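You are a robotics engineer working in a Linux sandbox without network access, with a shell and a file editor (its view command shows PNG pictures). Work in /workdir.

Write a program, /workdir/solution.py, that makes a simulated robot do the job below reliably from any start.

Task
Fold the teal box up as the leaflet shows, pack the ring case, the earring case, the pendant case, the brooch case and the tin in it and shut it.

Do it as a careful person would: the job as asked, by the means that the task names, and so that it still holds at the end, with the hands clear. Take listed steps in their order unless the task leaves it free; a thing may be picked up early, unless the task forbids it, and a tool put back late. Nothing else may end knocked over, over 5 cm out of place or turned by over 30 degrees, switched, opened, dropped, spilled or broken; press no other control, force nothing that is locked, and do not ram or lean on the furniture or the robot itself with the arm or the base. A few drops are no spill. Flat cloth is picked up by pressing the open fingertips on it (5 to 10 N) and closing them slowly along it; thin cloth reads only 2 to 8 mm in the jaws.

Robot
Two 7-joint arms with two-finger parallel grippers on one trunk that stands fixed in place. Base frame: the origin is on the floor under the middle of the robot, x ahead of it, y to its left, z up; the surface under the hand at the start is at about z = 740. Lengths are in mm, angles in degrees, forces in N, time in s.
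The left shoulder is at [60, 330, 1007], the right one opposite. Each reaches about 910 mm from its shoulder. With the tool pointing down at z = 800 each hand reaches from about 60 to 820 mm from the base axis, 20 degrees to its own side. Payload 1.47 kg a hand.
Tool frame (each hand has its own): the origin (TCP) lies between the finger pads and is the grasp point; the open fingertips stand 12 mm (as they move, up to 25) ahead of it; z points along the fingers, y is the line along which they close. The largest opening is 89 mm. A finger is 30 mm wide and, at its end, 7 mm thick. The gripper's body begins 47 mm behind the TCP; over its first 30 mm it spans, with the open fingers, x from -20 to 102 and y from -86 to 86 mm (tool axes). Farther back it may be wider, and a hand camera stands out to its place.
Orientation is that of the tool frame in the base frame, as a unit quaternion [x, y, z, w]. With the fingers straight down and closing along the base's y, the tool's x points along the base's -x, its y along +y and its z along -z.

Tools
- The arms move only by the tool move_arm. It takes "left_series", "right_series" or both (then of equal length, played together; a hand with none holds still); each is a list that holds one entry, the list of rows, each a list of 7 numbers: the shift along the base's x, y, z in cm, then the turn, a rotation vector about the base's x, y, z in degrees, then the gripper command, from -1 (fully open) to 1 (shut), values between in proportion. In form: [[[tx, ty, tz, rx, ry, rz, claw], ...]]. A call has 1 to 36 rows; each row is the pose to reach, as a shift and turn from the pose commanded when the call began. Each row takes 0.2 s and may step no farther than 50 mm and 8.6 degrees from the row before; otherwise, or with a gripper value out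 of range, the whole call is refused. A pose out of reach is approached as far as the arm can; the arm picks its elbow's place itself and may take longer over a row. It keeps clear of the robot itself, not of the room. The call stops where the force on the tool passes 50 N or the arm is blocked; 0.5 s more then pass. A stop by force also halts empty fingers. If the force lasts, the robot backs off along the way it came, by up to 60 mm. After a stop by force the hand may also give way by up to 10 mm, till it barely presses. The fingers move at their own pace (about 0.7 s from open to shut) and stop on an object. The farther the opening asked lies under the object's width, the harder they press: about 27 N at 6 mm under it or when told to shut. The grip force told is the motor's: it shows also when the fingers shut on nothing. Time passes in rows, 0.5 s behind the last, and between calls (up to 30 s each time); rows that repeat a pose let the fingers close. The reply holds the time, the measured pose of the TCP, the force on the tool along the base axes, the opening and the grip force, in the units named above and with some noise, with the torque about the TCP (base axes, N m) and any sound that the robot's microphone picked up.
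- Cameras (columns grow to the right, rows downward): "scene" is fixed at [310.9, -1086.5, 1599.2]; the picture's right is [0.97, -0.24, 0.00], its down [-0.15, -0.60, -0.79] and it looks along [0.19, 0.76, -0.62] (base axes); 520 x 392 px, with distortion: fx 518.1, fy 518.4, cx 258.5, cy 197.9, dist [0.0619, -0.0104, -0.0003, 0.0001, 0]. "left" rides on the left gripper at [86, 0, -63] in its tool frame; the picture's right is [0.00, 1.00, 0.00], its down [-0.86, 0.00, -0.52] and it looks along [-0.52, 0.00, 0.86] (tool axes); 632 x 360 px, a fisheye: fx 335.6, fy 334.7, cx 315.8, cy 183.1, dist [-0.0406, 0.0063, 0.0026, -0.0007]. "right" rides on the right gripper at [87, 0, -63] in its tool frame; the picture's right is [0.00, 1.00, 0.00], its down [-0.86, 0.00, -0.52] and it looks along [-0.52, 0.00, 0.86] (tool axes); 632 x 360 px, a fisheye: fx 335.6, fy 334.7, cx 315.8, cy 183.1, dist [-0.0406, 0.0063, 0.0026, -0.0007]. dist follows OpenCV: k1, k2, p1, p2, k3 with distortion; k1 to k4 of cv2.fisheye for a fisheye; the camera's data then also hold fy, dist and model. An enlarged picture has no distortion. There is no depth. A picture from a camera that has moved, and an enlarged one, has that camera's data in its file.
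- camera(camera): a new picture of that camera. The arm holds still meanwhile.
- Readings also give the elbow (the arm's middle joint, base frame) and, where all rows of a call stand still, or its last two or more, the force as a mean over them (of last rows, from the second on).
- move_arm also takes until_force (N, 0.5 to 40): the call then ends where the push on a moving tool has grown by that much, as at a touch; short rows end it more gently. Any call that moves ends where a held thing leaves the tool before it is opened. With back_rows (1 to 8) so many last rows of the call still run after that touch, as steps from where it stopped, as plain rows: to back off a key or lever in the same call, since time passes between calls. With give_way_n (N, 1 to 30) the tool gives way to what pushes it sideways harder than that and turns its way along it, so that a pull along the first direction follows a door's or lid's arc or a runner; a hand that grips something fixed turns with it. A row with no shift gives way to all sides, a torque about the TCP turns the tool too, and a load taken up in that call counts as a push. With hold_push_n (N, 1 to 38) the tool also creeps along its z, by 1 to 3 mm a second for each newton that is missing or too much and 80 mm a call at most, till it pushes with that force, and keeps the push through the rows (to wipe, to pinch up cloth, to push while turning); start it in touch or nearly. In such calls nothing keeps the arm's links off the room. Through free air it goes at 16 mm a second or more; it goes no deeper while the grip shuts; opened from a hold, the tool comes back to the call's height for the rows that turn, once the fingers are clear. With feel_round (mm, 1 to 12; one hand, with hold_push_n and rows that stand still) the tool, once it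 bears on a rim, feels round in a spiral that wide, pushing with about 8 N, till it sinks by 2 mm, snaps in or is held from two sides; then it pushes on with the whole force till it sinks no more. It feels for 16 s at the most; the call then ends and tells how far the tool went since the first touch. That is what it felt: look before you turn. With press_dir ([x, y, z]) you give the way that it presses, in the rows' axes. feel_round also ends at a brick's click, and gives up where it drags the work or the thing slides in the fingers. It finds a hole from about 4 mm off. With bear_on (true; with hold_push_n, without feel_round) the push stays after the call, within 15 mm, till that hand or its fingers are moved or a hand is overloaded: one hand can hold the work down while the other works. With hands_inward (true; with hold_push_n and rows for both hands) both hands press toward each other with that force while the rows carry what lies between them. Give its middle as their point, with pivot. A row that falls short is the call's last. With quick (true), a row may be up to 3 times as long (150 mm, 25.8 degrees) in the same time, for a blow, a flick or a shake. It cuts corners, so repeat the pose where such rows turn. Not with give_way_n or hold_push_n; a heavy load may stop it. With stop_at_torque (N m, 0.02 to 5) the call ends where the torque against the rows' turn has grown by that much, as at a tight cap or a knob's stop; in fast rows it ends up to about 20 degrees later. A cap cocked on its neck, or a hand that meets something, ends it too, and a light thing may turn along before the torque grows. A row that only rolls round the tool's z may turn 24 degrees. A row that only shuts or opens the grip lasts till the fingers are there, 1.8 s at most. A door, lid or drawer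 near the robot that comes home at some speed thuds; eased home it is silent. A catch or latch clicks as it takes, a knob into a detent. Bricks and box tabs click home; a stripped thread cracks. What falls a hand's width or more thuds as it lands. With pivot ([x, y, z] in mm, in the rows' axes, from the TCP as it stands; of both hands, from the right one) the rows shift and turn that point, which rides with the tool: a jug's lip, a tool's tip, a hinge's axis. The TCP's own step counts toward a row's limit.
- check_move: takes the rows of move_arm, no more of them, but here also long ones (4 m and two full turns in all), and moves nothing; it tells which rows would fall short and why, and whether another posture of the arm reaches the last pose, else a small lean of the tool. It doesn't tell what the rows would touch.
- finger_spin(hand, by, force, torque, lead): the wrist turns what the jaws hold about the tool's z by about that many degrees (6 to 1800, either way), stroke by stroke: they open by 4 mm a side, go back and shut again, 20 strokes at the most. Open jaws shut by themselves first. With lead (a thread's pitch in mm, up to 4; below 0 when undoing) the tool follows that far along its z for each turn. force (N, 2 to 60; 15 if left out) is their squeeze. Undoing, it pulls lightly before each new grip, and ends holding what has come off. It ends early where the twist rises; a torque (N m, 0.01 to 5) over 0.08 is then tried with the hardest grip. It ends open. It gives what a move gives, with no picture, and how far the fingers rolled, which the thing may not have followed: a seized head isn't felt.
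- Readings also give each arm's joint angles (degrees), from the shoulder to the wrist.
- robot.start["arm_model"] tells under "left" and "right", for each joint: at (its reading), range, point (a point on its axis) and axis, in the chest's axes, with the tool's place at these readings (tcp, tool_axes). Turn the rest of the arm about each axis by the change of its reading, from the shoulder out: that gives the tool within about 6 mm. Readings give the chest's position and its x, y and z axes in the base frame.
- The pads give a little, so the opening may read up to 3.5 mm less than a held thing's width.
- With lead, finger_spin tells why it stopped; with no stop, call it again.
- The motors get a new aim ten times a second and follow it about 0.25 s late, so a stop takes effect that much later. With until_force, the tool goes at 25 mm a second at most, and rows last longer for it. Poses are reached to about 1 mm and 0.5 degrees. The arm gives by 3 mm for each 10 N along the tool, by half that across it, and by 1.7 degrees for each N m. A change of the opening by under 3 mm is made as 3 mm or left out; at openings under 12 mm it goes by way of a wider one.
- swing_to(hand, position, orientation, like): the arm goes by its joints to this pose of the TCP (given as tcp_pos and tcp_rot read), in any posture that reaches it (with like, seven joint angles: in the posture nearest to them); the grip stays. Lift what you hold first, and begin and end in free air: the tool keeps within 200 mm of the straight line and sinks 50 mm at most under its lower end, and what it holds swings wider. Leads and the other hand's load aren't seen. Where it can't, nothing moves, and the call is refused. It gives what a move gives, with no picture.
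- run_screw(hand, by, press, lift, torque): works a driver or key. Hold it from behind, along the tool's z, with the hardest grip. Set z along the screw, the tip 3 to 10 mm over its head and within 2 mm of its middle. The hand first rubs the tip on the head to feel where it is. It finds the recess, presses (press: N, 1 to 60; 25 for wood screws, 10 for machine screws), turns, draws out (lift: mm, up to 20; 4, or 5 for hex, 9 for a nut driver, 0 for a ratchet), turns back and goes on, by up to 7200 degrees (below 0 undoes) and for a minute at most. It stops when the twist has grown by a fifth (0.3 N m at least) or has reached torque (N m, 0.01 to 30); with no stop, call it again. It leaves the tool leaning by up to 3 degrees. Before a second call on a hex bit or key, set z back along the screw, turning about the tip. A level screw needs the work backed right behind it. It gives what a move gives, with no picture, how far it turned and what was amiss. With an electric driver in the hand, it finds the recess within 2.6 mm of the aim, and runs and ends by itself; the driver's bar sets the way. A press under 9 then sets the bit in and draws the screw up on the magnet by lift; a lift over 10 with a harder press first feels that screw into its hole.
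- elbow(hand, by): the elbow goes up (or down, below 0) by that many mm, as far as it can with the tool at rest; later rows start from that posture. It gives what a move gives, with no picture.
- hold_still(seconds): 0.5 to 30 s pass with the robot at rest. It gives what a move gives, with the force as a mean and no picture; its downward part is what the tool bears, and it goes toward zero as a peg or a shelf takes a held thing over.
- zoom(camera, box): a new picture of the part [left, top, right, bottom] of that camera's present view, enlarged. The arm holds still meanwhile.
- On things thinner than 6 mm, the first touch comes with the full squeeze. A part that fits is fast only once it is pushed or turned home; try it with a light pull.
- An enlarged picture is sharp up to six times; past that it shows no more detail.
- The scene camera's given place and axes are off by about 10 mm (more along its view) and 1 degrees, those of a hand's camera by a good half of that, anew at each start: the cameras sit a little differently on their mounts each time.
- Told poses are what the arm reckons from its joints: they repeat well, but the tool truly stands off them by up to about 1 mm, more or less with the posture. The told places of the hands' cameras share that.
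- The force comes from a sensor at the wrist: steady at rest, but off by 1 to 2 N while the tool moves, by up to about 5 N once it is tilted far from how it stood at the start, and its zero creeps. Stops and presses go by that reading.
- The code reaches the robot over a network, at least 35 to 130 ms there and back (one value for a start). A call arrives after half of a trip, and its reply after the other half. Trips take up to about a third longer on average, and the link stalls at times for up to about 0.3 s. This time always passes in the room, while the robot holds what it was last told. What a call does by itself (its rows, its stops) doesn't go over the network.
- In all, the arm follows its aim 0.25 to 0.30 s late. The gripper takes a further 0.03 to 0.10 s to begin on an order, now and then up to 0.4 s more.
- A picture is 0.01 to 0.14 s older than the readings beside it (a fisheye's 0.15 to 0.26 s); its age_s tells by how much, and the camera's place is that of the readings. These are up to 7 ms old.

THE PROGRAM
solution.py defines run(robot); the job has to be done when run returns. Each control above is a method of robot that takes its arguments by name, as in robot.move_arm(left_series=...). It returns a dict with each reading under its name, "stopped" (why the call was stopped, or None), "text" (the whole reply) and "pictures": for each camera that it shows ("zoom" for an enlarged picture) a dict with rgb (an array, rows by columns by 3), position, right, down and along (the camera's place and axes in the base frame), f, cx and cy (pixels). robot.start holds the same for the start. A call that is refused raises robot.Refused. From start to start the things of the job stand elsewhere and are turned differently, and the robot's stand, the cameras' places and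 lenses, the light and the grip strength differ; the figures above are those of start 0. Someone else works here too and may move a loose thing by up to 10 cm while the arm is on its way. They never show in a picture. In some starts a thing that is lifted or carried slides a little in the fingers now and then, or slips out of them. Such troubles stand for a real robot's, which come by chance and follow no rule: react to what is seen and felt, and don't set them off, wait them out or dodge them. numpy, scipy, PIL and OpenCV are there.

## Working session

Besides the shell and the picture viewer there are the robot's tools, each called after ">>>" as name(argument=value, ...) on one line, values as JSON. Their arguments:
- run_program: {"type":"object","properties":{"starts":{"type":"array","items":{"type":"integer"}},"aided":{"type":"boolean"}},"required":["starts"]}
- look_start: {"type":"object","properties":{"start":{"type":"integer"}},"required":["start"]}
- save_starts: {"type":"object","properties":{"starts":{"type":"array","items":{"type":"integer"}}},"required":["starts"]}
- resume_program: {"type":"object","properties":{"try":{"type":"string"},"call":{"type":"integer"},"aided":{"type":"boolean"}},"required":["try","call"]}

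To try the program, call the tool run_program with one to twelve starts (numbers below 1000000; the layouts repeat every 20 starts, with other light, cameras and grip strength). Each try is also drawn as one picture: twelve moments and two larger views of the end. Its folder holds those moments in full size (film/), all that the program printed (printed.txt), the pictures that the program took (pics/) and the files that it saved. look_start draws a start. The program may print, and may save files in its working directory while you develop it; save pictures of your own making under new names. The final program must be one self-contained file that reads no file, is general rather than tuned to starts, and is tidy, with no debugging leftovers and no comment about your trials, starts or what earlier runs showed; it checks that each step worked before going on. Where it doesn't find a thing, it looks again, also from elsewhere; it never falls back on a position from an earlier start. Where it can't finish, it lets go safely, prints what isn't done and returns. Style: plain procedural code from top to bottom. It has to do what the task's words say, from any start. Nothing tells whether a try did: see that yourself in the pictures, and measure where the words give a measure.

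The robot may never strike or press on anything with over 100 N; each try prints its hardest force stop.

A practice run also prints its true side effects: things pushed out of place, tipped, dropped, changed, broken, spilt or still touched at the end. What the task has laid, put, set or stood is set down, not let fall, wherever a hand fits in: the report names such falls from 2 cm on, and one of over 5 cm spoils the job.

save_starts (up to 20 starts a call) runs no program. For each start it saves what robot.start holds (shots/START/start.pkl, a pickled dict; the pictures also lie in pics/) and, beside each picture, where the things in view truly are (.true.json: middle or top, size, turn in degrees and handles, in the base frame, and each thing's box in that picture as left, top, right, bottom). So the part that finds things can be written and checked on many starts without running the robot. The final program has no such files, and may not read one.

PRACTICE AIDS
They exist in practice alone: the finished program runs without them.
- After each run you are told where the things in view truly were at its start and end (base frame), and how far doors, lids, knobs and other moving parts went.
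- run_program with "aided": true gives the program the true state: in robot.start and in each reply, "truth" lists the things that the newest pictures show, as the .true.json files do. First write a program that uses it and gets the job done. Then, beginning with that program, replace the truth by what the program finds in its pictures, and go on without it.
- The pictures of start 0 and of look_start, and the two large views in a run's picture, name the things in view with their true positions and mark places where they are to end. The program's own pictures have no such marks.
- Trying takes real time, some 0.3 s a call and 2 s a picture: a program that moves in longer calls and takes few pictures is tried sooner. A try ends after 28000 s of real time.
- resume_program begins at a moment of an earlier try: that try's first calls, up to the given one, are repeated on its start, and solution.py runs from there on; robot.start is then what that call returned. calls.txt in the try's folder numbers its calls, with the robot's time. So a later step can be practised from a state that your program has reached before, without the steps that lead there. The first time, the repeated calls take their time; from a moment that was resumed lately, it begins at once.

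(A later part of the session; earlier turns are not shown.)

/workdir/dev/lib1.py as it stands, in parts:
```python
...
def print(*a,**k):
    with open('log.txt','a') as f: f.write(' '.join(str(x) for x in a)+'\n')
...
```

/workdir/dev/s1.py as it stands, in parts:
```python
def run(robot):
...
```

```bash
cd /workdir && for f in lib0 lib1 lib2 lib3; do echo "#### $f"; cat dev/$f.py; done
```

```text
#### lib0
import numpy as np, cv2, pickle
from scipy.spatial.transform import Rotation as Rot
S={}
H=('left','right')
def init(robot):
    S['robot']=robot; S['r']=robot.start; S['log']=[]
    S['cmd']={h:meas(h) for h in H}
    S['claw']={h:(-1.0 if robot.start[h+'_finger_gap']>85 else 1.0) for h in H}
def meas(h):
    r=S['r']; return np.array(r[h+'_tcp_pos'],float),Rot.from_quat(r[h+'_tcp_rot']).as_matrix()
def unit(v):
    v=np.array(v,float); return v/np.linalg.norm(v)
def rot(axis,deg): return Rot.from_rotvec(unit(axis)*np.radians(deg)).as_matrix()
def frame(z,x):
    z=unit(z); x=np.array(x,float); x=unit(x-z*(x@z)); return np.column_stack([x,np.cross(z,x),z])
DOWN=frame([0,0,-1],[-1,0,0])
def report(tag=''):
    r=S['r']
    print(f"[{tag}] t={r['time']} stop={r['stopped']}",*[f"| {h[0]} p={r[h+'_tcp_pos']} F={r[h+'_contact_force']} gap={r[h+'_finger_gap']}" for h in H])
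def move(left=None,right=None,step=40,turn=7,tag=None,**kw):
    """lists of (pos,R,claw[,nrows]) waypoints, same length"""
    W={h:w for h,w in (('left',left),('right',right)) if w is not None}
    W={h:([w] if isinstance(w,tuple) else w) for h,w in W.items()}
    n=len(next(iter(W.values())))
    rows={h:[] for h in W}; cur={h:(*S['cmd'][h],S['claw'][h]) for h in W}
    for i in range(n):
        k=1; tgt={}
        for h in W:
            w=W[h][i]; p0,R0,c0=cur[h]
            p=p0 if w[0] is None else np.array(w[0],float); R=R0 if w[1] is None else w[1]; c=c0 if w[2] is None else w[2]
            tgt[h]=(p,R,c)
            k=max(k,int(np.ceil(np.linalg.norm(p-p0)/step-1e-6)),int(np.ceil(np.degrees(Rot.from_matrix(R@R0.T).magnitude())/turn-1e-6)),w[3] if len(w)>3 else 1)
        for h in W:
            p0,R0,c0=cur[h]; p,R,c=tgt[h]; rv=Rot.from_matrix(R@R0.T).as_rotvec()
            for j in range(1,k+1): rows[h].append((p0+(p-p0)*j/k,Rot.from_rotvec(rv*j/k).as_matrix()@R0,c))
            cur[h]=tgt[h]
    N=len(next(iter(rows.values())))
    for a in range(0,N,36):
        args={}
        for h in W:
            p0,R0=S['cmd'][h]
            args[h+'_series']=[[[*map(float,(p-p0)/10),*map(float,np.degrees(Rot.from_matrix(R@R0.T).as_rotvec())),float(c)] for p,R,c in rows[h][a:a+36]]]
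        r=S['r']=S['robot'].move_arm(**args,**kw)
        for h in W:
            p,R,c=rows[h][a:a+36][-1]; S['claw'][h]=c
            S['cmd'][h]=meas(h) if (r['stopped'] or kw.get('hold_push_n') or kw.get('give_way_n')) else (p,R)
            if len(rows[h])>1 and np.allclose(rows[h][-1][0],rows[h][-2][0]) and a+36>=N and np.linalg.norm(meas(h)[0]-S['cmd'][h][0])>3.5+np.linalg.norm(r[h+'_contact_force']):
                print('   RESYNC',h,(meas(h)[0]-S['cmd'][h][0]).round(1),r[h+'_contact_force']); S['cmd'][h]=meas(h)
        for ln in r['text'].split('\n'):
            if not ln.startswith(('time','left_','right_','chest','left joints','right joints','stops so','stopped in')) and ln.strip(): print('   TXT',ln[:200])
        if 'out of reach' in r['text'] or 'passed its limit' in (r['stopped'] or ''): raise RuntimeError(r['text'][:200])
        if r['stopped']: break
    if tag is not None: report(tag)
    return r
def shot(cam,name=None,box=None):
    r=S['robot'].camera(camera=cam) if box is None else S['robot'].zoom(camera=cam,box=[int(b) for b in box])
    p=r['pictures'][cam if box is None else 'zoom']
    if name:
        cv2.imwrite(name+'.png',p['rgb'][:,:,::-1]); pickle.dump((p,{k:v for k,v in S['r'].items() if k!='pictures'},r.get('truth')),open(name+'.pkl','wb'))
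    S['truth']=r.get('truth')
    return p
def project(p,X):
    X=np.atleast_2d(X)-p['position']; x,y,z=X@p['right'],X@p['down'],X@p['along']
    if p.get('model')=='fisheye':
        r=np.hypot(x,y)+1e-9; t=np.arctan2(r,z); k=p['dist']; d=t*(1+k[0]*t**2+k[1]*t**4+k[2]*t**6+k[3]*t**8)
        u,v=x/r*d,y/r*d
    else:
        u,v=x/z,y/z
        if 'dist' in p:
            k=p['dist']; r2=u*u+v*v; f=1+k[0]*r2+k[1]*r2**2+k[4]*r2**3
            u,v=u*f+2*k[2]*u*v+k[3]*(r2+2*u*u),v*f+k[2]*(r2+2*v*v)+2*k[3]*u*v
    return np.column_stack([p['cx']+p['f']*u,p['cy']+p.get('fy',p['f'])*v])
def zoom_at(cam,p,X,half,name=None):
    u,v=project(p,X)[0]; h,w=p['rgb'].shape[:2]; hy=half*h/w
    u=np.clip(u,half,w-half); v=np.clip(v,hy,h-hy)
    return shot(cam,name,[u-half,v-hy,u+half,v+hy])
def look_pose(campos,target,xhint):
    """tool pose that puts the hand camera at campos looking at target; tool x leans toward xhint"""
    A=frame(np.array(target,float)-campos,xhint)
    R=A@frame([-0.517,0,0.856],[1,0,0]).T
    return np.array(campos,float)-R@[86,0,-63],R
def truth():
    return {t['name']:t for t in (S.get('truth') or S['r'].get('truth') or [])}
#### lib1
JP=np.array([[0,0,0],[0,0,0],[0,0,293],[52.5,0,293],[-25,0,635.5],[-25,0,635.5],[-101,0,732.5],[-101,0,882.3]],float)
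JR=np.array([[-175,175],[-116,118],[-175,175],[-3,181],[-175,175],[-95,178],[-175,175]],float)
SG={'left':1,'right':-1}
def fk(h,q):
    R=np.eye(3); p=np.array([60,330.*SG[h],1007]); P=[];A=[];Rs=[]
    for i in range(7):
        a=np.array([0,1.,0]) if i%2 else np.array([0,0,-1.*SG[h]])
        P.append(p);A.append(R@a); R=R@rot(a,q[i]); Rs.append(R); p=p+R@(JP[i+1]-JP[i])
    return p,R@np.diag([-1.,-1,1]),np.array(P),np.array(A),Rs
def ik(h,pos,R,q0,j3=None,it=80):
    q=np.array(q0,float)
    for _ in range(it):
        p,Rq,P,A,_r=fk(h,q)
        e=np.r_[pos-p,300*Rot.from_matrix(R@Rq.T).as_rotvec()]
        J=np.vstack([np.cross(A,p-P).T,300*A.T])
        if j3 is not None:
            J=np.vstack([J,[0,0,100,0,0,0,0]]); e=np.r_[e,100*np.radians(j3-q[2])]
        if np.abs(e).max()<.05: break
        d=np.degrees(J.T@np.linalg.solve(J@J.T+25*np.eye(len(e)),e))
        q=np.clip(q+d*min(1,20/np.abs(d).max()),JR[:,0],JR[:,1])
    return q,np.abs(e[:6]).max()
def posture(h,pos,R,j3=0):
    best=None
    d=np.array(pos)-R[:,2]*200-[60,330*SG[h],0]
    for j7 in (-140,-50,50,140):
        q,e=ik(h,np.array(pos,float),R,[-SG[h]*np.degrees(np.arctan2(d[1],d[0])),0,j3,120,0,65,j7],j3)
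        c=e+max(0,abs(q[6])-150)*.01+abs(q[4])*.001
        if best is None or c<best[0]: best=(c,q,e)
    return best[1],best[2]
def swing(h,pos,R,j3=0,tag=None):
    q,e=posture(h,pos,R,j3)
    S['r']=S['robot'].swing_to(hand=h,position=[float(x) for x in pos],orientation=[float(x) for x in Rot.from_matrix(R).as_quat()],like=[float(x) for x in q])
    S['cmd'][h]=(np.array(pos,float),R)
    if tag: report(tag); print('   want',q.round(0),round(e,1),'got',S['r'][h+'_joint angles'],S['r'][h+'_elbow'])
Z=np.array([0,0,1.])
def setbox():
    T=truth(); b=T['teal box']
    a=np.radians(b['yaw']-180)
    ws=[t for n,t in T.items() if n in('teal box lid','teal box inner wall','teal box lid flap') and abs(t['now'])<1]
    if ws:
        w=max(ws,key=lambda t:np.linalg.norm(np.subtract(t['centre'],b['centre']))); d=np.subtract(w['centre'],b['centre'])*(1 if 'inner' in w['name'] else -1)
        a=np.arctan2(-d[0],d[1])
    S['O']=np.array([*b['centre'][:2],740.]); S['U']=np.array([np.cos(a),np.sin(a),0]); S['V']=np.array([-np.sin(a),np.cos(a),0])
def B(u,v,z): return S['O']+u*S['U']+v*S['V']+z*Z
def D(u,v,z): return u*S['U']+v*S['V']+z*Z
def loc(X,d=False):
    X=np.array(X)-(0 if d else S['O']); return np.array([X@S['U'],X@S['V'],X[2]])
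def angles(tag='',cam='scene',name=None):
    shot(cam,name); T=truth()
    print('  ANG',tag,{n[9:]:t['now'] for n,t in T.items() if 'now' in t and abs(t['now'])>.4},T.get('teal box',{}).get('centre'),T.get('teal box',{}).get('yaw'),'tilt',T.get('teal box',{}).get('tilt'))
def rep(h,tag=''):
    r=S['r']; print(f"[{tag}] t={r['time']} {h[0]} tcp={loc(r[h+'_tcp_pos']).round(1)} F={loc(r[h+'_contact_force'],1).round(1)} gap={r[h+'_finger_gap']}",r['stopped'] or '')
def snap(name,X=None,half=75):
    zoom_at('scene',S['robot'].start['pictures']['scene'] if 'scene' in S['robot'].start.get('pictures',{}) else S.setdefault('sc',None) or S.__setitem__('sc',shot('scene')) or S['sc'],B(0,0,30) if X is None else X,half,name)
    T=truth()
    print('  ANG',name,{n[9:]:t['now'] for n,t in T.items() if 'now' in t and abs(t['now'])>.4},T.get('teal box',{}).get('centre'),T.get('teal box',{}).get('yaw'),'tilt',T.get('teal box',{}).get('tilt'))
def print(*a,**k):
    with open('log.txt','a') as f: f.write(' '.join(str(x) for x in a)+'\n')
def mf(h): return np.array(S['r'].get(h+'_mean force',S['r'][h+'_contact_force']))
def rep(h,tag=''):
    r=S['r']; print(f"[{tag}] t={r['time']} {h[0]} tcp={loc(r[h+'_tcp_pos']).round(1)} F={loc(mf(h)-S.get('F0'+h,0),1).round(1)} gap={r[h+'_finger_gap']}",(r['stopped'] or '')[:70])
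def go(h,p,R=None,c=None,n=1,settle=2,**kw):
    return move(**{h:[(p,R,c,n)]+[(None,None,None,settle)]*(settle>0)},**kw)
def zero(h):
    move(**{h:[(None,None,None,3)]}); S['F0'+h]=mf(h)
def force(h): return mf(h)-S.get('F0'+h,0)
np.set_printoptions(suppress=True,linewidth=200)
#### lib2
FH,BH='left','right'
def gap_of(c): return 44.45*(1-c)
def claw_of(g): return 1-g/44.45
def reach(g): return -30+np.sqrt(55**2-(g/2-8.6)**2)
def tip(h):
    p,R=meas(h); return loc(p+reach(S['r'][h+'_finger_gap'])*R[:,2])
def Fl(h): return loc(force(h),1)
def tool(z,x): return frame(D(*z),D(*x))
def at(t,R,g=0,n=1): return (B(*t)-reach(g)*R[:,2],R,claw_of(g),n)
def to(h,*w,**kw): return move(**{h:list(w)},**kw)
STILL=(None,None,None,2)
def nudge(h,d,settle=2): return go(h,S['cmd'][h][0]+D(*d),settle=settle)
def down(h,t,R,g=0,f=8):
    r=to(h,at(t,R,g),until_force=f,step=5)
    if r['stopped']: rep(h,'DOWN STOPPED')
    return not r['stopped']
def resync():
    shot('scene'); setbox(); b=truth()['teal box']; print('  box',b['centre'],b['yaw'],b['tilt'])
def state(tag=''):
    T={}
    for c in ('scene','left','right'): shot(c); T.update(truth())
    print('  STATE',tag,{n[9:]:t['now'] for n,t in T.items() if 'now' in t and abs(t['now'])>.9},T['teal box']['centre'],T['teal box']['yaw'],T['teal box']['tilt'])
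def tr(name):
    for c in ('scene','left','right'):
        shot(c); T=truth()
        if 'teal box '+name in T: return T['teal box '+name]['now']
def lean(h,u,v,R,lat=(0,0),N=35):
    low=3+np.abs(R[2,:2])@[15,7]
    to(h,at((u,v,95),R)); to(h,at((u,v,low+20),R),step=20); down(h,(u,v,low+2),R); zero(h)
    for want in (5,14,24,N,N,N):
        F=Fl(h); e=np.array([*(np.array(lat)*want/N-F[:2]),want-F[2]])
        if want==N and np.abs(e).max()<3: break
        nudge(h,-e*[.6,.6,.35]-[0,0,2*(F[2]<1)])
    rep(h,'lean')
def unlean(h,up=90):
    p,R=meas(h); to(h,(p+Z*2,R,None,3),(p+Z*up,R,None))
def cs(a): return np.cos(np.radians(a)),np.sin(np.radians(a))
def seat(h,hinge,out,L,R,N):
    """fingertip on the table, pushing on the free edge"""
    p=hinge+out*(L+12); p[2]=0
    to(h,at(p+[0,0,tip(h)[2]],R),at(p+[0,0,14],R),step=20); down(h,p+[0,0,2],R); zero(h)
    for i in range(8):
        nudge(h,(0,0,-1.2))
        if Fl(h)[2]>1.5: break
    for i in range(12):
        F=Fl(h); n=F@out
        if n>N-1.5: break
        nudge(h,-out*np.clip((N-n)*.6,1,5)+[0,0,.25*(F[2]-2)])
    rep(h,'seat')
def lift(h,out,L,a0,a1,N,T=4):
    e=lambda a:out*cs(a)[0]+Z*cs(a)[1]
    C=np.array([.65,.65,.3]); p0=S['cmd'][h][0]; F0=Fl(h); c0=tip(h)
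    to(h,*[(p0+D(*(L*(e(a)-e(a0))-C*(N*e(a)-T*min(1,(a-a0)/15)*e(a+90)-F0))),None,None) for a in np.linspace(a0,a1,7)[1:]],STILL)
    r=tip(h)-c0+L*e(a0); a=np.degrees(np.arctan2(r[2],r@out)); F=Fl(h)
    print(f'  lift a={a:.1f} r={np.linalg.norm(r):.1f} N={F@e(a):.1f} T={-F@e(a+90):.1f}')
    return a,np.linalg.norm(F)
def letgo(h,out,d=30):
    p,_=meas(h); to(h,(p+D(*out)*3,None,None,1),(p+D(*out)*d,None,None,3))
def side(h,su,R,name,dwell=0):
    out=np.array([su,0,0.]); hinge=np.array([su*101.5,(30 if h==FH else -30),1.5])
    to(h,at(hinge+out*70+Z*60,R))
    seat(h,hinge,out,58,R,14); lift(h,out,58,0,36,14); print('   ',tr(name)); letgo(h,out,22); a0=tr(name); print('  rest',a0)
    seat(h,hinge,out,58,R,7); c=tip(h); a,f=lift(h,out,58,a0,60,7); print('   ',tr(name))
    r=50
    def P(a):
        c,s=cs(a); return hinge+out*((58 if a<90 else r)*c+1.5*s+7)+Z*(58*s-8 if a<90 else r*s-1.5*c)
    to(h,*[at(P(a),R) for a in np.arange(68,124,7.5)],at(P(123),R),STILL); print('  over',Fl(h).round(1),tr(name))
    if dwell: S['r']=S['robot'].hold_still(seconds=dwell); print('  dwell',Fl(h).round(1))
    to(h,at(P(105),R),at(P(90)+Z*3,R),at(P(90)+out*40+Z*8,R),at(P(90)+out*40+Z*50,R),step=15); print('  rest',tr(name))
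def ear(h,su,sv,R,name):
    P=lambda u,v,z=30:at((su*u,sv*(78.3+v),z),R)
    to(h,P(150,45,100)); down(h,(su*150,sv*123.3,30),R); zero(h)
    for u,v in ((90,45),(72,32),(68,12),(70,-12),(74,-24)):
        to(h,P(u,v),STILL,step=10); print('  ear',u,v,Fl(h).round(1),tr(name),tr(name.split()[0]+' side'))
    to(h,P(68,10),P(62,50),P(62,50,100),step=15); print('  rest',tr(name))
def raw(h,tag=''):
    r=S['r']; R=meas(h)[1]
    print(f"  {tag} tip={tip(h).round(1)} cmdtip={loc(S['cmd'][h][0]+reach(r[h+'_finger_gap'])*S['cmd'][h][1][:,2]).round(1)} F={loc(mf(h),1).round(1)} M={loc(r[h+'_moment'],1).round(2)} gap={r[h+'_finger_gap']} q={np.round(r[h+'_joint angles']).astype(int).tolist()}")
def allang(tag='',cams=('scene','left','right')):
    T={}
    for c in cams: shot(c); T.update(truth())
    ab=lambda n:''.join(w[0] for w in n[9:].split())
    b=T.get('teal box')
    print('   A',tag,' '.join(f"{ab(n)}={t['now']:.0f}" for n,t in sorted(T.items()) if 'now' in t and abs(t['now'])>.9),*( (loc(b['centre'])[:2].round(0),b['yaw'],b['tilt']) if b else ()))
    return {ab(n):t['now'] for n,t in T.items() if 'now' in t}
def free(h,up=90):
    p,R=meas(h); to(h,(S['cmd'][h][0]+Z*30,R,None,4),(None,None,None,3)); S['cmd'][h]=meas(h); to(h,(meas(h)[0]+Z*(up-20),R,None),STILL)
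#### lib3
def side(h,su,R,name,fmax=14):
    out=np.array([su,0,0.]); hinge=np.array([su*101.5,(35 if h==FH else -35),1.5])
    to(h,at(hinge+out*70+Z*100,R),at(hinge+out*70+Z*60,R))
    seat(h,hinge,out,58,R,14); lift(h,out,58,0,36,14); letgo(h,out,22)
    seat(h,hinge,out,58,R,7); a,f=lift(h,out,58,12,60,7)
    r=50
    def P(a):
        c,s=cs(a); return hinge+out*((58 if a<90 else r)*c+1.5*s+7)+Z*(58*s-8 if a<90 else r*s-1.5*c)
    to(h,*[at(P(a),R) for a in np.arange(68,140,7.5)],at(P(142),R),STILL)
    for a in np.arange(146,175,4):
        c,s=cs(a); n=Fl(h)@(out*s-Z*c); print('  over',a-4,n.round(1),Fl(h).round(1),tr(name))
        if n>fmax: break
        to(h,at(P(a),R),STILL)
    to(h,*[at(P(b),R) for b in np.arange(a-10,85,-9)],at(P(90)+Z*3+out*15,R),at(P(90)+out*40+Z*8,R),at(P(90)+out*40+Z*50,R),step=15); allang('side rest')
def ear(h,su,sv,lean_,name):
    R=tool((np.tan(np.radians(lean_)),-sv*.3,-1),(0,sv,0))
    P=lambda u,v,z=14:at((su*u,sv*(78.3+v),z),R)
    to(h,P(146,62,100),P(146,62,70)); down(h,(su*146,sv*140.3,14),R); zero(h)
    for w in (((108,62),),((95,60),),((84,54),(74,45),(66,33),(62,15)),((66,-8),(72,-26))):
        to(h,*[P(*p) for p in w],STILL,step=10); print('  ear',w[-1],Fl(h).round(1),tr(name),tr(name.split()[0]+' side'))
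    to(h,P(64,0),P(60,30),P(56,50),P(56,50,100),step=12); print('  rest',tr(name),tr(name.split()[0]+' side'))
PROF=np.array([[0,0],[-7,0],[-14,10],[-14,40.]])
def pad(phi,th,r):
    """(v,z) of the leading finger's pad corner when it bears on the inner wall"""
    wt=np.interp(th,[0,60,110,180],[0,13,20,90])
    T=np.array([81.5,1.5])+58.3*np.array(cs(phi))+6.7*np.array(cs(phi+wt))
    a=phi+th; e=np.array(cs(a)); n=np.array([e[1],-e[0]])
    if a<90: return T+57*e+1.5*n+[14,-13]
    k=np.argmin(PROF@n); return T+r*e+n*(1.5-PROF[k]@n)-e*(np.array([-4,0])@e)
def frontup(h):
    R=tool((0,.05,-1),(1,0,0)); out=np.array([0,1.,0]); hinge=np.array([0,145,1.5])
    to(h,at((0,215,110),R),at(hinge+out*70+Z*60,R))
    seat(h,hinge,out,58.5,R,16); lift(h,out,58.5,0,40,16,5); letgo(h,out,22)
    seat(h,hinge,out,58.5,R,8); lift(h,out,58.5,12,60,8,5)
    R=tool((0,0,-1),(1,0,0))
    to(h,*[at((0,*pad(phi,60,47)),R) for phi in np.arange(8,86,7)],STILL); rep(h,'front up'); allang()
def a1(tag=''):
    shot('scene'); T=truth(); g=lambda n:T.get('teal box '+n,{}).get('now',np.nan)
    fw,wt,iw=g('front wall'),g('wall top'),g('inner wall')
    P=np.array([81.5,1.5])+58.3*np.array(cs(fw))+6.7*np.array(cs(fw+wt))+59.5*np.array(cs(fw+wt+iw))
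    print('    ',tag,fw,wt,iw,'tab',P.round(1),g('left side'),g('right side'),T.get('teal box',{}).get('tilt'))
```

```bash
cd /workdir && for f in lib4 lib5 lib6 lib7 e12 e13; do echo "#### $f"; cat dev/$f.py; done
```

```text
#### lib4
def Rt(t): return tool((0,cs(t)[1],-cs(t)[0]),(0,-1,0))
def A2(tag=''):
    T={}
    for c in ('scene','right','left'): shot(c); T.update(truth())
    g=lambda n:T.get('teal box '+n,{}).get('now',np.nan); b=T.get('teal box')
    print(f"    {tag} b={g('back wall'):.0f} l={g('lid'):.0f} f={g('lid flap'):.0f} wl={g('left lid wing'):.0f} wr={g('right lid wing'):.0f} ears={g('left back ear'):.0f},{g('right back ear'):.0f} wt={g('wall top'):.0f}",*((loc(b['centre']).round(0),b['yaw'],b['tilt']) if b else ()))
def lidset(h):
    R=Rt(-4); out=np.array([0,-1.,0])
    hinge=np.array([0,-292.7,1.5]); to(h,at(hinge+out*70+Z*80,R))
    seat(h,hinge,out,58,R,5); p0=S['cmd'][h][0]
    W=[(p0+D(0,dv,z),None,None,2) for dv,z in ((1,20),(6,50),(17,85),(34,112),(48,128))]
    to(h,*W,STILL); rep(h,'set'); A2()
    to(h,*W[-2:0:-1],(p0+D(0,-15,35),None,None,3),STILL); A2('rest')
def raise_back(h):
    R=Rt(30); pol=lambda r,a:(0,-81.5-r*cs(a)[0]-13,r*cs(a)[1]-7)
    to(h,at((0,-375,35),R)); down(h,(0,-375,14),R); to(h,at((0,-335,14),R),STILL); rep(h,'under'); A2()
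    for r,a,t in ((232,12,30),(228,25,35),(222,40,35),(210,55,35),(180,68,35),(130,78,35),(85,84,35),(76,88,35),(76,93,35),(76,97,35)):
        R=Rt(t); to(h,at(pol(r,a),R,0,4),STILL); rep(h,f'{r} {a}'); A2()
        if np.linalg.norm(Fl(h))>18: break
    to(h,at(pol(80,75),R,0,4),at(pol(130,65),R,0,4),at(pol(200,52),R,0,4),at(pol(290,45),R,0,4),STILL); A2('rest')
def fold(h,hinge,out,L,R,half,amax,N=14,name=''):
    to(h,at(hinge+out*(L+half+5)+Z*100,R),at(hinge+out*(L+half+5)+Z*60,R))
    seat(h,hinge,out,L+half-7,R,N); lift(h,out,L,0,38,N); letgo(h,out,22); A2('first')
    seat(h,hinge,out,L+half-7,R,7); lift(h,out,L,12,60,7)
    r=L-9
    def P(a):
        c,s=cs(a); return hinge+out*((L if a<90 else r)*c+1.5*s+half)+Z*(L*s-9 if a<90 else r*s-1.5*c)
    to(h,*[at(P(a),R) for a in np.arange(68,amax-8,7.5)],at(P(amax-5),R),STILL)
    for a in np.arange(amax,amax+25,4):
        d=tip(h)-hinge-out*half; m=np.degrees(np.arctan2(d[2],d@out))%360-2; print(f'  over {m:.0f}',Fl(h).round(1)); A2()
        if m>amax-2 or np.linalg.norm(Fl(h))>25: break
        to(h,at(P(a),R),STILL)
    to(h,*[at(P(b),R) for b in np.arange(a-10,85,-9)],at(P(90)+Z*3+out*15,R),at(P(90)+out*30+Z*8,R),at(P(90)+out*30+Z*60,R),step=15); A2('rest')
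def lid_up(h):
    R=Rt(30); pol=lambda r,a:(0,-81.5-r*cs(a)[0]-13,r*cs(a)[1]-7)
    to(h,at((0,-375,120),R),at((0,-375,35),R)); down(h,(0,-375,14),R)
    arc=lambda a:at((0,-139.6-175*cs(a)[0]-13,175*cs(a)[1]),R)
    r=to(h,at((0,-335,14),R),*[arc(a) for a in np.arange(15,101,12)],step=25,until_force=10); rep(h,'arc'); A2()
    r=to(h,at((0,-150,50),R),at((0,-175,30),Rt(-4)),step=20,until_force=10); rep(h,'lid up'); A2()
    assert not r['stopped']
def back_up(h):
    R=Rt(-4); out=np.array([0,-1.,0]); hinge=np.array([0,-81.5,1.5]); L=60
    seat(h,hinge,out,L+8,R,11); A2('seat'); lift(h,out,L,4,40,11); A2('first'); letgo(h,out,22); A2('rest')
    seat(h,hinge,out,L+8,R,7); lift(h,out,L,14,60,8); A2('second')
    P=lambda a:hinge+out*(L*cs(a)[0]+1.5+15)+Z*(L*cs(a)[1]-12)
    for a in (68,76,84,90,95,100,105):
        to(h,at(P(a),R,0,2),STILL); rep(h,a); A2()
        if np.linalg.norm(Fl(h))>16: break
    to(h,*[at(P(b),R) for b in np.arange(a-8,30,-8)],at(P(35)+out*30,R),STILL); A2('rest')
#### lib5
def Rw(t): return tool((0,cs(t)[1],-cs(t)[0]),(1,0,0))
def Rf(su,l=.3): return tool((0,-l,-1),(su,0,0))
def dirn(a): return np.array([0,-cs(a)[0],cs(a)[1]])
HB=np.array([0,-81.5,1.5])
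def lip(h,u):
    out=np.array([0,-1.,0]); hinge=np.array([u,-292.7,1.5]); R=Rw(-4)
    to(h,at(hinge+out*62+Z*100,R),at(hinge+out*62+Z*60,R))
    seat(h,hinge,out,50,R,14); edge=tip(h)[1]+7; lift(h,out,50,0,40,14); letgo(h,out,22); A2('lip')
    R=Rw(45); g=30; n=dirn(135)
    low=lambda dv,z,g:at(np.array([u,edge+dv,z])+n*g/2,R,g)
    to(h,(meas(h)[0]+Z*30,None,None),low(-10,45,g)); to(h,low(-10,25,g),STILL); to(h,low(-10,7,g),until_force=6,step=5)
    to(h,low(24,7,g),STILL,step=10); rep(h,'under'); A2()
    to(h,*[low(24,11,k) for k in (24,18,12,6)],low(24,13,0),(None,None,None,4)); rep(h,'pinched')
    for i in range(2): nudge(h,Fl(h)*[.6,.6,.33]+[0,0,.5]); rep(h,'null')
    A2()
    return edge
def pull_up(h,edge):
    p0,R0=S['cmd'][h]; J0=np.array([tip(h)[0],edge+50,1.5]); off=R0.T@(p0-B(*J0)); hb=J0+[0,211.2,0]; dr=0; path=[]
    for b in (0,6,14,24,36,50,64,76,84,90,96):
        R=Rw(45-min(b,84)*.5); F=Fl(h)
        if path: dr+=np.clip(.5*(5+F@dirn(path[-1][0])),-2,2)
        w=(B(*(hb+(211.2+dr)*dirn(b)))+R@off,R,None); path.append((b,w)); to(h,w,STILL,step=20)
        F=Fl(h); print(f'  b={b} dr={dr:.1f} T={-F@dirn(b):.1f} Q={-F@dirn(b+90):.1f} gap',S['r'][h+'_finger_gap']); A2()
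    to(h,*[w for b,w in path[-2::-1]],STILL,step=20); rep(h,'laid back'); A2()

def ear_home(h,su):
    R=tool((su*.1,.2,-1),(0,-1,0)); P=lambda u,v,z=10:at((su*u,-(78.3+v),z),R)
    to(h,P(60,42,100),P(60,42,70)); down(h,(su*60,-120.3,10),R); zero(h)
    to(h,*[P(*p) for p in ((60,15),(64,-8),(72,-26),(77,-32))],STILL,step=10)
    for u in (80,83,86,89,92):
        to(h,P(u,-33),STILL); print('  ear',u,tip(h).round(1),Fl(h).round(1)); A2()
        if -su*Fl(h)[0]>6: break
    to(h,P(70,-26),P(60,-8),P(55,20),P(55,20,100),step=12); A2('rest')
#### lib6
def fold(h,hinge,out,L,R,half,first=True,N=14):
    to(h,at(hinge+out*(L+half+5)+Z*100,R),at(hinge+out*(L+half+5)+Z*60,R))
    if first: seat(h,hinge,out,L+half-7,R,N); lift(h,out,L,0,38,N); letgo(h,out,22)
    seat(h,hinge,out,L+half-7,R,5); lift(h,out,L,16,60,5,2.5)
    r=L-9
    def P(a):
        c,s=cs(a); return hinge+out*((L if a<90 else r)*c+1.5*s+half)+Z*(L*s-9 if a<90 else r*s-1.5*c)
    to(h,*[at(P(a),R) for a in np.arange(68,166,7.5)],at(P(168),R),STILL)
    for a in np.arange(172,190,3):
        to(h,at(P(a),R),STILL); print(f'  over {a}',tip(h).round(1),Fl(h).round(1))
        if Fl(h)[2]>7: break
    A2()
    to(h,*[at(P(b),R) for b in np.arange(a-10,95,-9)],at(P(95)+Z*3+out*15,R),at(P(90)+out*30+Z*8,R),at(P(90)+out*30+Z*60,R),step=15); A2('rest')
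def corner_raise(h):
    R=Rt(-4); out=np.array([0,-1.,0]); hinge=np.array([0,-81.5,1.5]); L=212.7
    to(h,at(hinge+out*(L+25)+Z*100,R)); seat(h,hinge,out,L+10,R,4); A2('seat')
    c=loc(S['cmd'][h][0]+25*R[:,2]); path=[]; dr=0
    for b in (6,15,30,45,60,75,88,94):
        F=Fl(h)
        if path: dr+=np.clip(.5*(F@dirn(path[-1][0])-4),-2,2)
        w=at(c-L*dirn(0)+(L+dr)*dirn(b)+dirn(b+90)*b/90*5,R); path.append((b,w)); to(h,w,STILL,step=20)
        F=Fl(h); print(f'  b={b} dr={dr:.1f} N={F@dirn(b):.1f} Q={-F@dirn(b+90):.1f}'); A2()
    to(h,*[w for b,w in path[-2:2:-1]],step=20); to(h,(meas(h)[0]+D(*dirn(45))*40,None,None,3),STILL); A2('rest')
def shut(h):
    P=lambda c,r,a,t:at(c+r*dirn(a)-15*loc(-Rt(t)[:,0],1),Rt(t))
    HL=np.array([0,-81.5,59.6])
    to(h,P(HB,250,25,35)); to(h,P(HB,187,22,35),until_force=6)
    to(h,*[P(HB,187,a,35) for a in (35,50,65,80)],P(HL,128,88,35),STILL,step=20,until_force=8); rep(h,'up'); A2()
    for a,t in ((100,35),(112,30),(125,25)):
        to(h,P(HL,128,a,t),STILL,step=15); rep(h,a); A2()
    p,R=meas(FH); to(FH,(p+D(0,30,0),None,None),(p+D(0,120,100),None,None))
    for a,t in ((135,20),(145,15),(153,10),(160,6),(166,3),(171,0),(175,0),(178,0),(180,0),(182,0),(184,0)):
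        to(h,P(HL,128,a,t),STILL,step=15); rep(h,a); A2()
        if np.linalg.norm(Fl(h))>25: break
    snap('c',B(0,0,30),60)
    nudge(h,(0,0,15)); A2('15 up'); nudge(h,(0,0,60)); A2('up')
#### lib7
def fold2(h,hinge,out,L,R,half,amax):
    to(h,at(hinge+out*(L+half+5)+Z*100,R),at(hinge+out*(L+half+5)+Z*60,R))
    seat(h,hinge,out,L+half-7,R,5); lift(h,out,L,20,60,3,2.5)
    r=L-9
    def P(a):
        c,s=cs(a); return hinge+out*((L if a<90 else r)*c+1.5*s+half)+Z*(L*s-9 if a<90 else r*s-1.5*c)
    to(h,*[at(P(a),R) for a in np.arange(68,amax,7.5)],at(P(amax),R),STILL); rep(h,'over'); A2()
    to(h,*[at(P(b),R) for b in np.arange(amax-9,60,-9)],at(P(60)+out*30+Z*8,R),at(P(60)+out*30+Z*60,R),step=15); A2('rest')
def find(name):
    for c in ('scene','left','right'):
        shot(c); T=truth()
        if name in T: return T[name]
def pack(name,h,width,u,v,along_v,camsign):
    t=find(name); c=np.array(t['centre'],float); H_=t['size'][2]; a=np.radians(t['yaw'])
    ax=[np.array([np.cos(a+k*np.pi/2),np.sin(a+k*np.pi/2),0]) for k in range(4) if abs(t['size'][k%2]-width)<2]
    y=max(ax,key=lambda y:np.cross(y,-Z)@[0,SG[h],0]+.5*np.cross(y,-Z)@[1,0,0]); R=frame(-Z,np.cross(y,-Z))
    g=width+16; zt=H_-18
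    P=lambda z,g:(np.array([c[0],c[1],740+z+reach(g)]),R,claw_of(g))
    swing(h,P(130,g)[0],R,0); to(h,P(130,g),STILL); S['cmd'][h]=meas(h); to(h,P(H_+15,g),STILL); zero(h)
    to(h,P(zt,g),until_force=6,step=10); rep(h,'down')
    to(h,(None,None,claw_of(width-8),5)); rep(h,'grip')
    to(h,(S['cmd'][h][0]+Z*110,None,None),STILL); S['r']=S['robot'].hold_still(seconds=1); rep(h,'weight')
    R2=tool((0,0,-1),(camsign,0,0) if along_v else (0,camsign,0)); tz=lambda z:B(u,v,z+reach(g))
    swing(h,tz(zt+120),R2,0); to(h,(tz(zt+75),R2,None),STILL); zero(h)
    to(h,(tz(zt+8),R2,None),until_force=6,step=10); rep(h,'in'); to(h,(tz(zt),R2,None),until_force=4,step=3); rep(h,'set')
    to(h,(None,None,claw_of(width+5),4)); to(h,(tz(150),None,None),STILL); S['cmd'][h]=meas(h)
    t=find(name); print(name,loc(t['centre']).round(1),t['yaw'],t['tilt'])
#### e12
def run(robot):
    init(robot); setbox()
    RF=tool((0,-.3,-1),(0,1,0)); RB=tool((0,.3,-1),(0,-1,0))
    VF=tool((0,0,-1),(0,1,0)); VB=tool((0,0,-1),(0,-1,0))
    swing(FH,B(0,150,200),RF,0); swing(BH,B(0,-60,200),RB,0)
    move(left=(None,None,1,4),right=(None,None,1,4))
    lean(BH,-20,-55,RB,lat=(-7,0)); resync()
    side(FH,1,tool((.1,0,-1),(0,1,0)),'left side')
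    to(FH,at((100,150,110),RF)); unlean(BH); to(BH,at((-100,-100,110),VB))
    lean(FH,20,55,RF,lat=(7,0)); resync()
    side(BH,-1,tool((-.05,0,-1),(0,-1,0)),'right side'); resync()
    ear(BH,-1,-1,0,'right back ear')
    ear(BH,1,-1,5,'left back ear')
    to(BH,at((0,-150,110),RB)); unlean(FH); to(FH,at((0,150,110),RF))
    lean(BH,0,-40,RB,lat=(0,-8)); resync()
    ear(FH,1,1,0,'left front ear')
    ear(FH,-1,1,0,'right front ear')
    frontup(FH); h=FH; R=tool((0,0,-1),(1,0,0))
    for i,(phi,th,r) in enumerate([(90,62,47),(90,75,46),(90,90,45),(90,105,43),(90,120,41),(90,135,39),(90,150,38),(90,165,38),(90,180,38)]):
        v,z=pad(phi,th,r); g=0 if th<70 else 85-v-(4 if th==180 else 0)
        to(h,at((0,v+g/2,z),R,g,3),STILL); rep(h,f'{phi} {th}'); allang()
        if np.linalg.norm(Fl(h))>30: break
#### e13
def run(robot):
    init(robot); setbox(); resync(); h=FH; R=tool((0,0,-1),(1,0,0))
    for i,(phi,th,r,b) in enumerate([(90,62,47,0),(90,75,46,98),(90,90,45,98),(90,105,44,98),(90,118,43,96),(90,130,42,88),(90,142,41,85),(90,154,40,84),(90,166,40,83),(90,180,40,82),(90,180,40,80)]):
        v,z=pad(phi,th,r); g=0 if th<70 else b-v
        if i==10: v+=4; g=0
        to(h,at((0,v+g/2,z),R,g,3),STILL); rep(h,f'{phi} {th} {v:.0f} {z:.0f} {g:.0f}'); allang()
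        if np.linalg.norm(Fl(h))>30: break
    to(h,(None,None,claw_of(30),4)); to(h,(S['cmd'][h][0]+Z*90,None,None)); allang('end')
```

```bash
cd /workdir && for f in e15 e16 e22 e23 e24 e25 e26; do echo "#### $f"; cat dev/$f.py; done; cat dev/lay.py dev/reach.py dev/rect.py
```

```text
#### e15
def run(robot):
    init(robot); setbox(); resync(); h=BH
    nudge(h,(0,0,3)); zero(h)
    for i in range(16):
        F=Fl(h); nudge(h,(.6*F[0],.6*F[1],-2.0)); rep(h,f'{i}'); a1()
        if i==6: to(FH,(None,None,claw_of(13),4)); rep(FH); a1('loose')
        if Fl(h)[2]>44: break
    to(FH,(None,None,claw_of(8),4)); rep(FH); a1('tight'); rep(h)
    nudge(h,(0,0,20)); a1('up'); to(FH,(None,None,claw_of(30),4)); a1('open');  nudge(h,(0,0,40)); to(FH,(S['cmd'][FH][0]+Z*90,None,None)); a1('end')
#### e16
def run(robot):
    init(robot); setbox(); resync(); h=FH
    free(BH); to(BH,at((-70,-120,150),tool((0,.3,-1),(0,-1,0))))
    R=tool((0,0,-1),(0,1,0))
    to(h,(None,None,1,4),at((0,77,110),R),at((0,77,80),R),STILL); zero(h); down(h,(0,77,66),R,f=5)
    for i in range(16):
        F=Fl(h); nudge(h,(.6*F[0],.6*F[1],-2.0)); rep(h,f'{i}'); a1()
        if Fl(h)[2]>44: break
    print(S['r']['text'])
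    nudge(h,(0,0,30)); a1('up'); nudge(h,(0,60,100)); a1('end'); snap('a',B(0,60,30),50); shot('left','l')
#### e22
def run(robot):
    init(robot); setbox(); resync(); h=BH
    free(FH,150); swing(FH,B(0,30,200),Rf(-1,.1),0); swing(BH,B(0,-200,160),Rt(10),0)
    lean(FH,0,40,Rf(-1,.1),N=28); resync()
    ear_home(BH,1); ear_home(BH,-1)
    unlean(FH,110); to(BH,at((0,-300,130),Rt(0))); swing(BH,B(40,-340,160),Rw(-4),0)
    lean(FH,0,-200,Rf(-1),lat=(0,7)); resync(); A2()
    edge=lip(h,30); print('edge',edge); snap('a',B(0,-300,30),50)
    unlean(FH,110); lean(FH,-40,0,Rf(-1,.15),lat=(0,0),N=28)
    pull_up(h,edge)
    unlean(FH,110); A2('F up'); lean(FH,-55,-215,Rf(-1),lat=(-7,0)); A2('F on lid')
    p,R=meas(h); to(h,(p+D(*dirn(135))*4,R,claw_of(12),4),(p+D(*dirn(45))*40+D(*dirn(135))*4,R,None),(p+D(0,-40,110),Rw(0),1)); A2('released')
#### e23
def run(robot):
    init(robot); setbox(); resync(); h=BH
    swing(BH,B(100,-280,160),Rt(0),0)
    fold(h,np.array([97,-232,1.5]),np.array([1.,0,0]),50,tool((.07,0,-1),(0,-1,0)),7)
    free(FH); to(BH,at((60,-300,130),Rt(0)),at((-130,-300,130),Rt(0)))
    swing(FH,B(55,-120,200),Rf(1),0)
    lean(FH,55,-215,Rf(1),lat=(7,0)); resync()
    fold(h,np.array([-97,-232,1.5]),np.array([-1.,0,0]),50,tool((-.07,0,-1),(0,-1,0)),7)
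    unlean(FH); to(BH,at((0,-360,130),Rt(0)))
    lean(FH,0,-160,Rf(1),lat=(0,3)); resync()
    fold(h,np.array([0,-292.7,1.5]),np.array([0,-1.,0]),50,Rt(-4),15,first=False)
    unlean(FH,110); lean(FH,40,5,Rf(1,.15),N=28); resync()
    corner_raise(h); unlean(FH,130); snap('a',B(0,-80,60),75)
    R=tool((0,-.5,-1),(1,0,0)); to(FH,at((0,110,130),R),at((0,110,45),R)); zero(FH); resync()
    to(FH,at((0,92,45),R),STILL); rep(FH,'brace')
    shut(h); snap('d',B(0,0,30),60); shot('right','r')
#### e24
def run(robot):
    init(robot); setbox(); resync(); h=FH
    R=tool((0,-.6,-1),(1,0,0))
    to(h,at((50,90,130),R),at((50,66,80),R),STILL); zero(h); down(h,(50,66,66),R,f=4); rep(h)
    nudge(h,(0,0,-3)); rep(h)
    to(BH,(meas(BH)[0]+D(0,-100,100),None,None),STILL); A2('B off')
    for i in range(14):
        F=Fl(h); nudge(h,(.6*F[0],.6*F[1],-2.0)); rep(h,f'{i}'); A2()
        if Fl(h)[2]>38: break
    snap('c',B(0,0,30),60)
    nudge(h,(0,0,25)); A2('25 up'); nudge(h,(0,40,60)); A2('up'); snap('d',B(0,0,30),60)
#### e25
def find(name):
    for c in ('scene','left','right'):
        shot(c); T=truth()
        if name in T: return T[name]
    return {'earring case':dict(centre=[749,296,753],size=[55,42,26],yaw=25,tilt=0),'pendant case':dict(centre=[498,411,753],size=[70,46,26],yaw=91,tilt=0)}[name]
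def run(robot):
    init(robot); setbox(); resync(); h=BH
    pack('earring case','left',42,0,30,True,1); resync()
    pack('pendant case','left',70,-42,-36,False,1); resync()
    to(FH,(meas(FH)[0]+[0,250,50],None,None))
    pack('brooch case','right',50,48,-36,False,-1); resync()
    pack('tin','right',47,58,28,True,1); resync()
    snap('a',B(0,-80,30),70); A2()
#### e26
def run(robot):
    init(robot); setbox(); resync(); h=BH
    R=tool((0,-1.2,-1),(1,0,0))
    swing(FH,B(0,150,190),R,0); swing(BH,B(0,-330,190),Rt(0),0)
    to(FH,at((0,110,130),R),at((0,105,32),R),STILL); zero(FH); to(FH,at((0,88.5,32),R),STILL); rep(FH,'brace'); A2()
    R=Rt(-4); out=np.array([0,-1.,0]); hinge=np.array([0,-81.5,1.5]); L=212.7
    to(h,at(hinge+out*(L+50)+Z*100,R),at(hinge+out*(L+50)+Z*14,R)); seat(h,hinge,out,L+10,R,4); A2('seat'); rep(FH)
    c=loc(S['cmd'][h][0]+25*R[:,2])
    for b,dr in ((8,0),(18,0),(30,-2),(45,-6)):
        to(h,at(c-L*dirn(0)+(L+dr)*dirn(b)+dirn(b+90)*b/90*5,R),STILL,step=20); F=Fl(h); print(f'  b={b} N={F@dirn(b):.1f} Q={-F@dirn(b+90):.1f}'); A2()
    P=lambda c,r,a,t:at(c+r*dirn(a)+1.5*dirn(a-90)-15*loc(-Rt(t)[:,0],1),Rt(t))
    HL=np.array([0,-81.5,59.6])
    for w in (P(HB,195,60,15),P(HB,187,78,30),P(HL,128,90,35),P(HL,125,105,35),P(HL,110,120,30),P(HL,85,135,20),P(HL,62,148,8),P(HL,55,155,0)):
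        to(h,w,STILL,step=20); rep(h); A2()
    snap('a',B(0,0,60),60)
    RF=tool((0,-1.2,-1),(1,0,0)); Q=lambda v,z:at((0,v+4.5,z-5.4),RF)
    to(FH,Q(115,40),Q(115,130),Q(96,130),STILL); zero(FH); A2('F off')
    for v,z in ((77,108),(69,100),(60,95)):
        to(FH,Q(v,z),STILL,step=10); rep(FH); A2()
    snap('b',B(0,0,60),60)
    for a,v,z in ((159,61,86),(162,62,81),(165,64,78)):
        move(right=[P(HL,55,a,0),STILL],left=[Q(v,z),STILL]); rep(h); rep(FH); A2()
    to(FH,Q(90,95),Q(90,120),STILL); A2('F away'); snap('c',B(0,0,60),60)
    for a in (170,175,179):
        to(h,P(HL,55,a,0),STILL); rep(h); A2()
    RF=tool((0,-.6,-1),(1,0,0)); to(FH,at((0,62,100),RF),STILL); zero(FH); down(FH,(0,62,66),RF,f=8); A2()
    to(BH,(meas(BH)[0]+D(0,0,10),None,None),(meas(BH)[0]+D(0,-100,100),None,None),STILL); A2('B off')
    for i in range(6):
        F=Fl(FH); nudge(FH,(.6*F[0],.6*F[1],-2.5)); rep(FH,f'{i}'); A2()
        if Fl(FH)[2]>15: break
    unlean(FH); A2('up'); S['r']=robot.hold_still(seconds=20); A2('20 s'); snap('d',B(0,0,30),60)
import json,glob,numpy as np
def layout(s):
    T={}
    for f in glob.glob(f'/workdir/shots/{s}/pics/*.true.json'):
        d=json.load(open(f))
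        for t in (d if isinstance(d,list) else d['things']): T[t['name']]=t
    return T
if __name__=='__main__':
  for s in range(20):
    T=layout(s); b=T['teal box']; o=f"{s:2d} box {b['centre']} {b['yaw']-180 if b['yaw']>0 else b['yaw']+180:.0f} |"
    for n in ('ring case','earring case','pendant case','brooch case','tin'):
        if n not in T: o+=' --- |'; continue
        c=T[n]['centre']; sh=np.array([60,330*np.sign(c[1])]); d=np.array(c[:2])-sh
        o+=f" {c[0]:.0f},{c[1]:.0f} r{np.linalg.norm(d):.0f} |"
    print(o)
  print(json.dumps(T['ring case']),json.dumps(T['teal box']),list(T))
import sys; sys.path.insert(0,'/workdir/dev')
from lay import *
K=[('Fside','F',(171,35),(.1,0)),('Bside','B',(-171,-35),(-.05,0)),('Bear','B',(146,-140),(.09,.3)),('Bear2','B',(72,-52),(.09,.3)),('Fear','F',(146,140),(0,-.3)),('Fear2','F',(72,52),(0,-.3)),
('Bhold','B',(0,-40),(0,.3)),('roll','F',(45,40),(0,0)),('Bpress','B',(-75,77),(0,.3)),('Flid','F',(0,-200),(0,-.3)),('Flid2','F',(55,-215),(0,-.3)),('Bwing','B',(160,-232),(.07,0)),('Bshut','B',(0,-40),(0,0)),('pL','L',(0,0),(0,0)),('pR','R',(50,0),(0,0))]
print('   ',*[f'{k[0]:>6}' for k in K])
for s in range(20):
    T=layout(s); b=T['teal box']; a=np.radians(b['yaw']-180); O=np.array(b['centre'][:2]); U=np.array([np.cos(a),np.sin(a)]); V=np.array([-U[1],U[0]])
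    sg=1
    if U[0]<0: U=-U; sg=-1
    o=[]
    for n,h,p,z in K:
        sy={'F':sg,'B':-sg,'L':1,'R':-1}[h]*330
        zz=np.r_[z[0]*U+z[1]*V,-1]; zz/=np.linalg.norm(zz)
        o.append(np.linalg.norm(np.r_[O+p[0]*U+p[1]*V,745]-272*zz-[60,sy,1007]))
    print(f'{s:3d}',*[f'{x:5.0f}'+('*' if x>690 else ' ') for x in o])
import sys,pickle,cv2,numpy as np
exec(open('/workdir/dev/lib0.py').read())
def ortho(p,O,U,V,ur,vr,res):
    u=np.arange(ur[0],ur[1],res);v=np.arange(vr[1],vr[0],-res);uu,vv=np.meshgrid(u,v)
    X=np.array(O)+uu.reshape(-1,1)*np.array(U)+vv.reshape(-1,1)*np.array(V)
    q=project(p,X).reshape(*uu.shape,2).astype(np.float32)
    return cv2.remap(np.ascontiguousarray(p['rgb'][:,:,::-1]),q[...,0],q[...,1],cv2.INTER_CUBIC)
def grid(im,ur,vr,res,st=10,lab=20):
    im=im.copy();o=im.copy()
    for u in range(int(np.ceil(ur[0]/st))*st,int(ur[1]),st):
        x=int((u-ur[0])/res);cv2.line(o,(x,0),(x,9999),(0,255,255) if u%lab==0 else (0,160,160),1)
    for v in range(int(np.ceil(vr[0]/st))*st,int(vr[1]),st):
        y=int((vr[1]-v)/res);cv2.line(o,(0,y),(9999,y),(0,255,255) if v%lab==0 else (0,160,160),1)
    im=cv2.addWeighted(im,.8,o,.2,0)
    for u in range(int(np.ceil(ur[0]/lab))*lab,int(ur[1]),lab): cv2.putText(im,str(u),(int((u-ur[0])/res)-8,10),0,.35,(0,0,255),1)
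    for v in range(int(np.ceil(vr[0]/lab))*lab,int(vr[1]),lab): cv2.putText(im,str(v),(0,int((vr[1]-v)/res)+4),0,.35,(0,0,255),1)
    return im
def gam(im,g=.55): return (255*(im/255.)**g).astype(np.uint8)
```

```bash
cd /workdir && ls runs/039_start1 runs/039_start1/pics | head -50 && cat runs/039_start1/log.txt && cat > dev/rec.py <<'EOF'
import pickle,glob
def load(run):
    d=sorted(glob.glob(f'/workdir/runs/{run}*'))[0] if not run.startswith('/') else run
    out=[]
    with open(d+'/rec.pkl','rb') as f:
        while True:
            try: out.append(pickle.load(f))
            except EOFError: return out
def pics(run):
    o=[]
    for r in load(run):
        if r['name'] in('camera','zoom'):
            k='zoom' if r['name']=='zoom' else r['kw']['camera']
            o.append(dict(r['reply']['pictures'][k],cam=r['kw']['camera'],truth={t['name']:t for t in r['reply'].get('truth') or []},reply=r['reply'],n=r['n'],state=r['state']))
    return o
EOF
python3 - <<'EOF'
import sys; sys.path.insert(0,'/workdir/dev')
from rec import *
import numpy as np,cv2
P=pics('039_start18')
print([ (p['cam'],p['rgb'].shape) for p in P]); print({k:v for k,v in P[0].items() if k not in('rgb','truth','reply')})
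ims=[p['rgb'][:,:,::-1] for p in P[:8]]
cv2.imwrite('/workdir/v/m.png',np.vstack([np.hstack(ims[i:i+2]) for i in range(0,8,2)]))
EOF
```

```text
runs/039_start1:
calls.txt
film
film.png
log.txt
pics
printed.txt
rec.pkl
solution.py

runs/039_start1/pics:
000_left.json
000_left.png
000_right.json
000_right.png
000_scene.json
000_scene.png
005_left.json
005_left.png
009_left.json
009_left.png
012_left.json
012_left.png
016_left.json
016_left.png
017_right.json
017_right.png
020_right.json
020_right.png
024_right.json
024_right.png
027_right.json
027_right.png
028_scene.json
028_scene.png
left [1.4, -26.1, -1.0, 120.0, -0.5, 86.3, -89.3]
right [2.3, -26.2, -1.7, 120.2, -0.7, 86.1, -89.2]
left [36.5, -27.6, 0.0, 124.5, 0.0, 83.0, -126.7] [0.3 0.  0.2]
left [22.4, 8.8, 0.1, 87.7, 0.1, 83.8, 22.3] [ 0.4 -0.1 -0.1]
left [7.8, -10.3, 1.6, 109.4, 0.2, 80.9, 99.2] [ 0.1 -0.2  0.2]
right [36.5, -27.5, 0.0, 124.3, 0.0, 83.3, -126.7] [ 0.1 -0.2  0.4]
right [23.4, 8.3, -0.8, 88.3, 0.1, 83.4, 22.7] [-0.5  0.1 -0.2]
right [7.6, -10.4, 1.8, 109.6, 0.3, 80.8, 99.5] [-0.5  0.5 -0.1]
[('left', (360, 632, 3)), ('left', (360, 632, 3)), ('left', (360, 632, 3)), ('left', (360, 632, 3)), ('right', (360, 632, 3)), ('right', (360, 632, 3)), ('right', (360, 632, 3)), ('right', (360, 632, 3)), ('scene', (392, 520, 3))]
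{'position': array([ 399.5,  244.2, 1163.5]), 'right': array([-1.    ,  0.001 , -0.0047]), 'down': array([-0.0016,  0.8557,  0.5175]), 'along': array([ 0.0046,  0.5175, -0.8557]), 'f': 335.6, 'cx': 315.8, 'cy': 183.1, 'fy': 334.7, 'dist': array([-0.0406,  0.0063,  0.0026, -0.0007]), 'model': 'fisheye', 'age_s': 0.183, 'cam': 'left', 'n': 4, 'state': {}}
```

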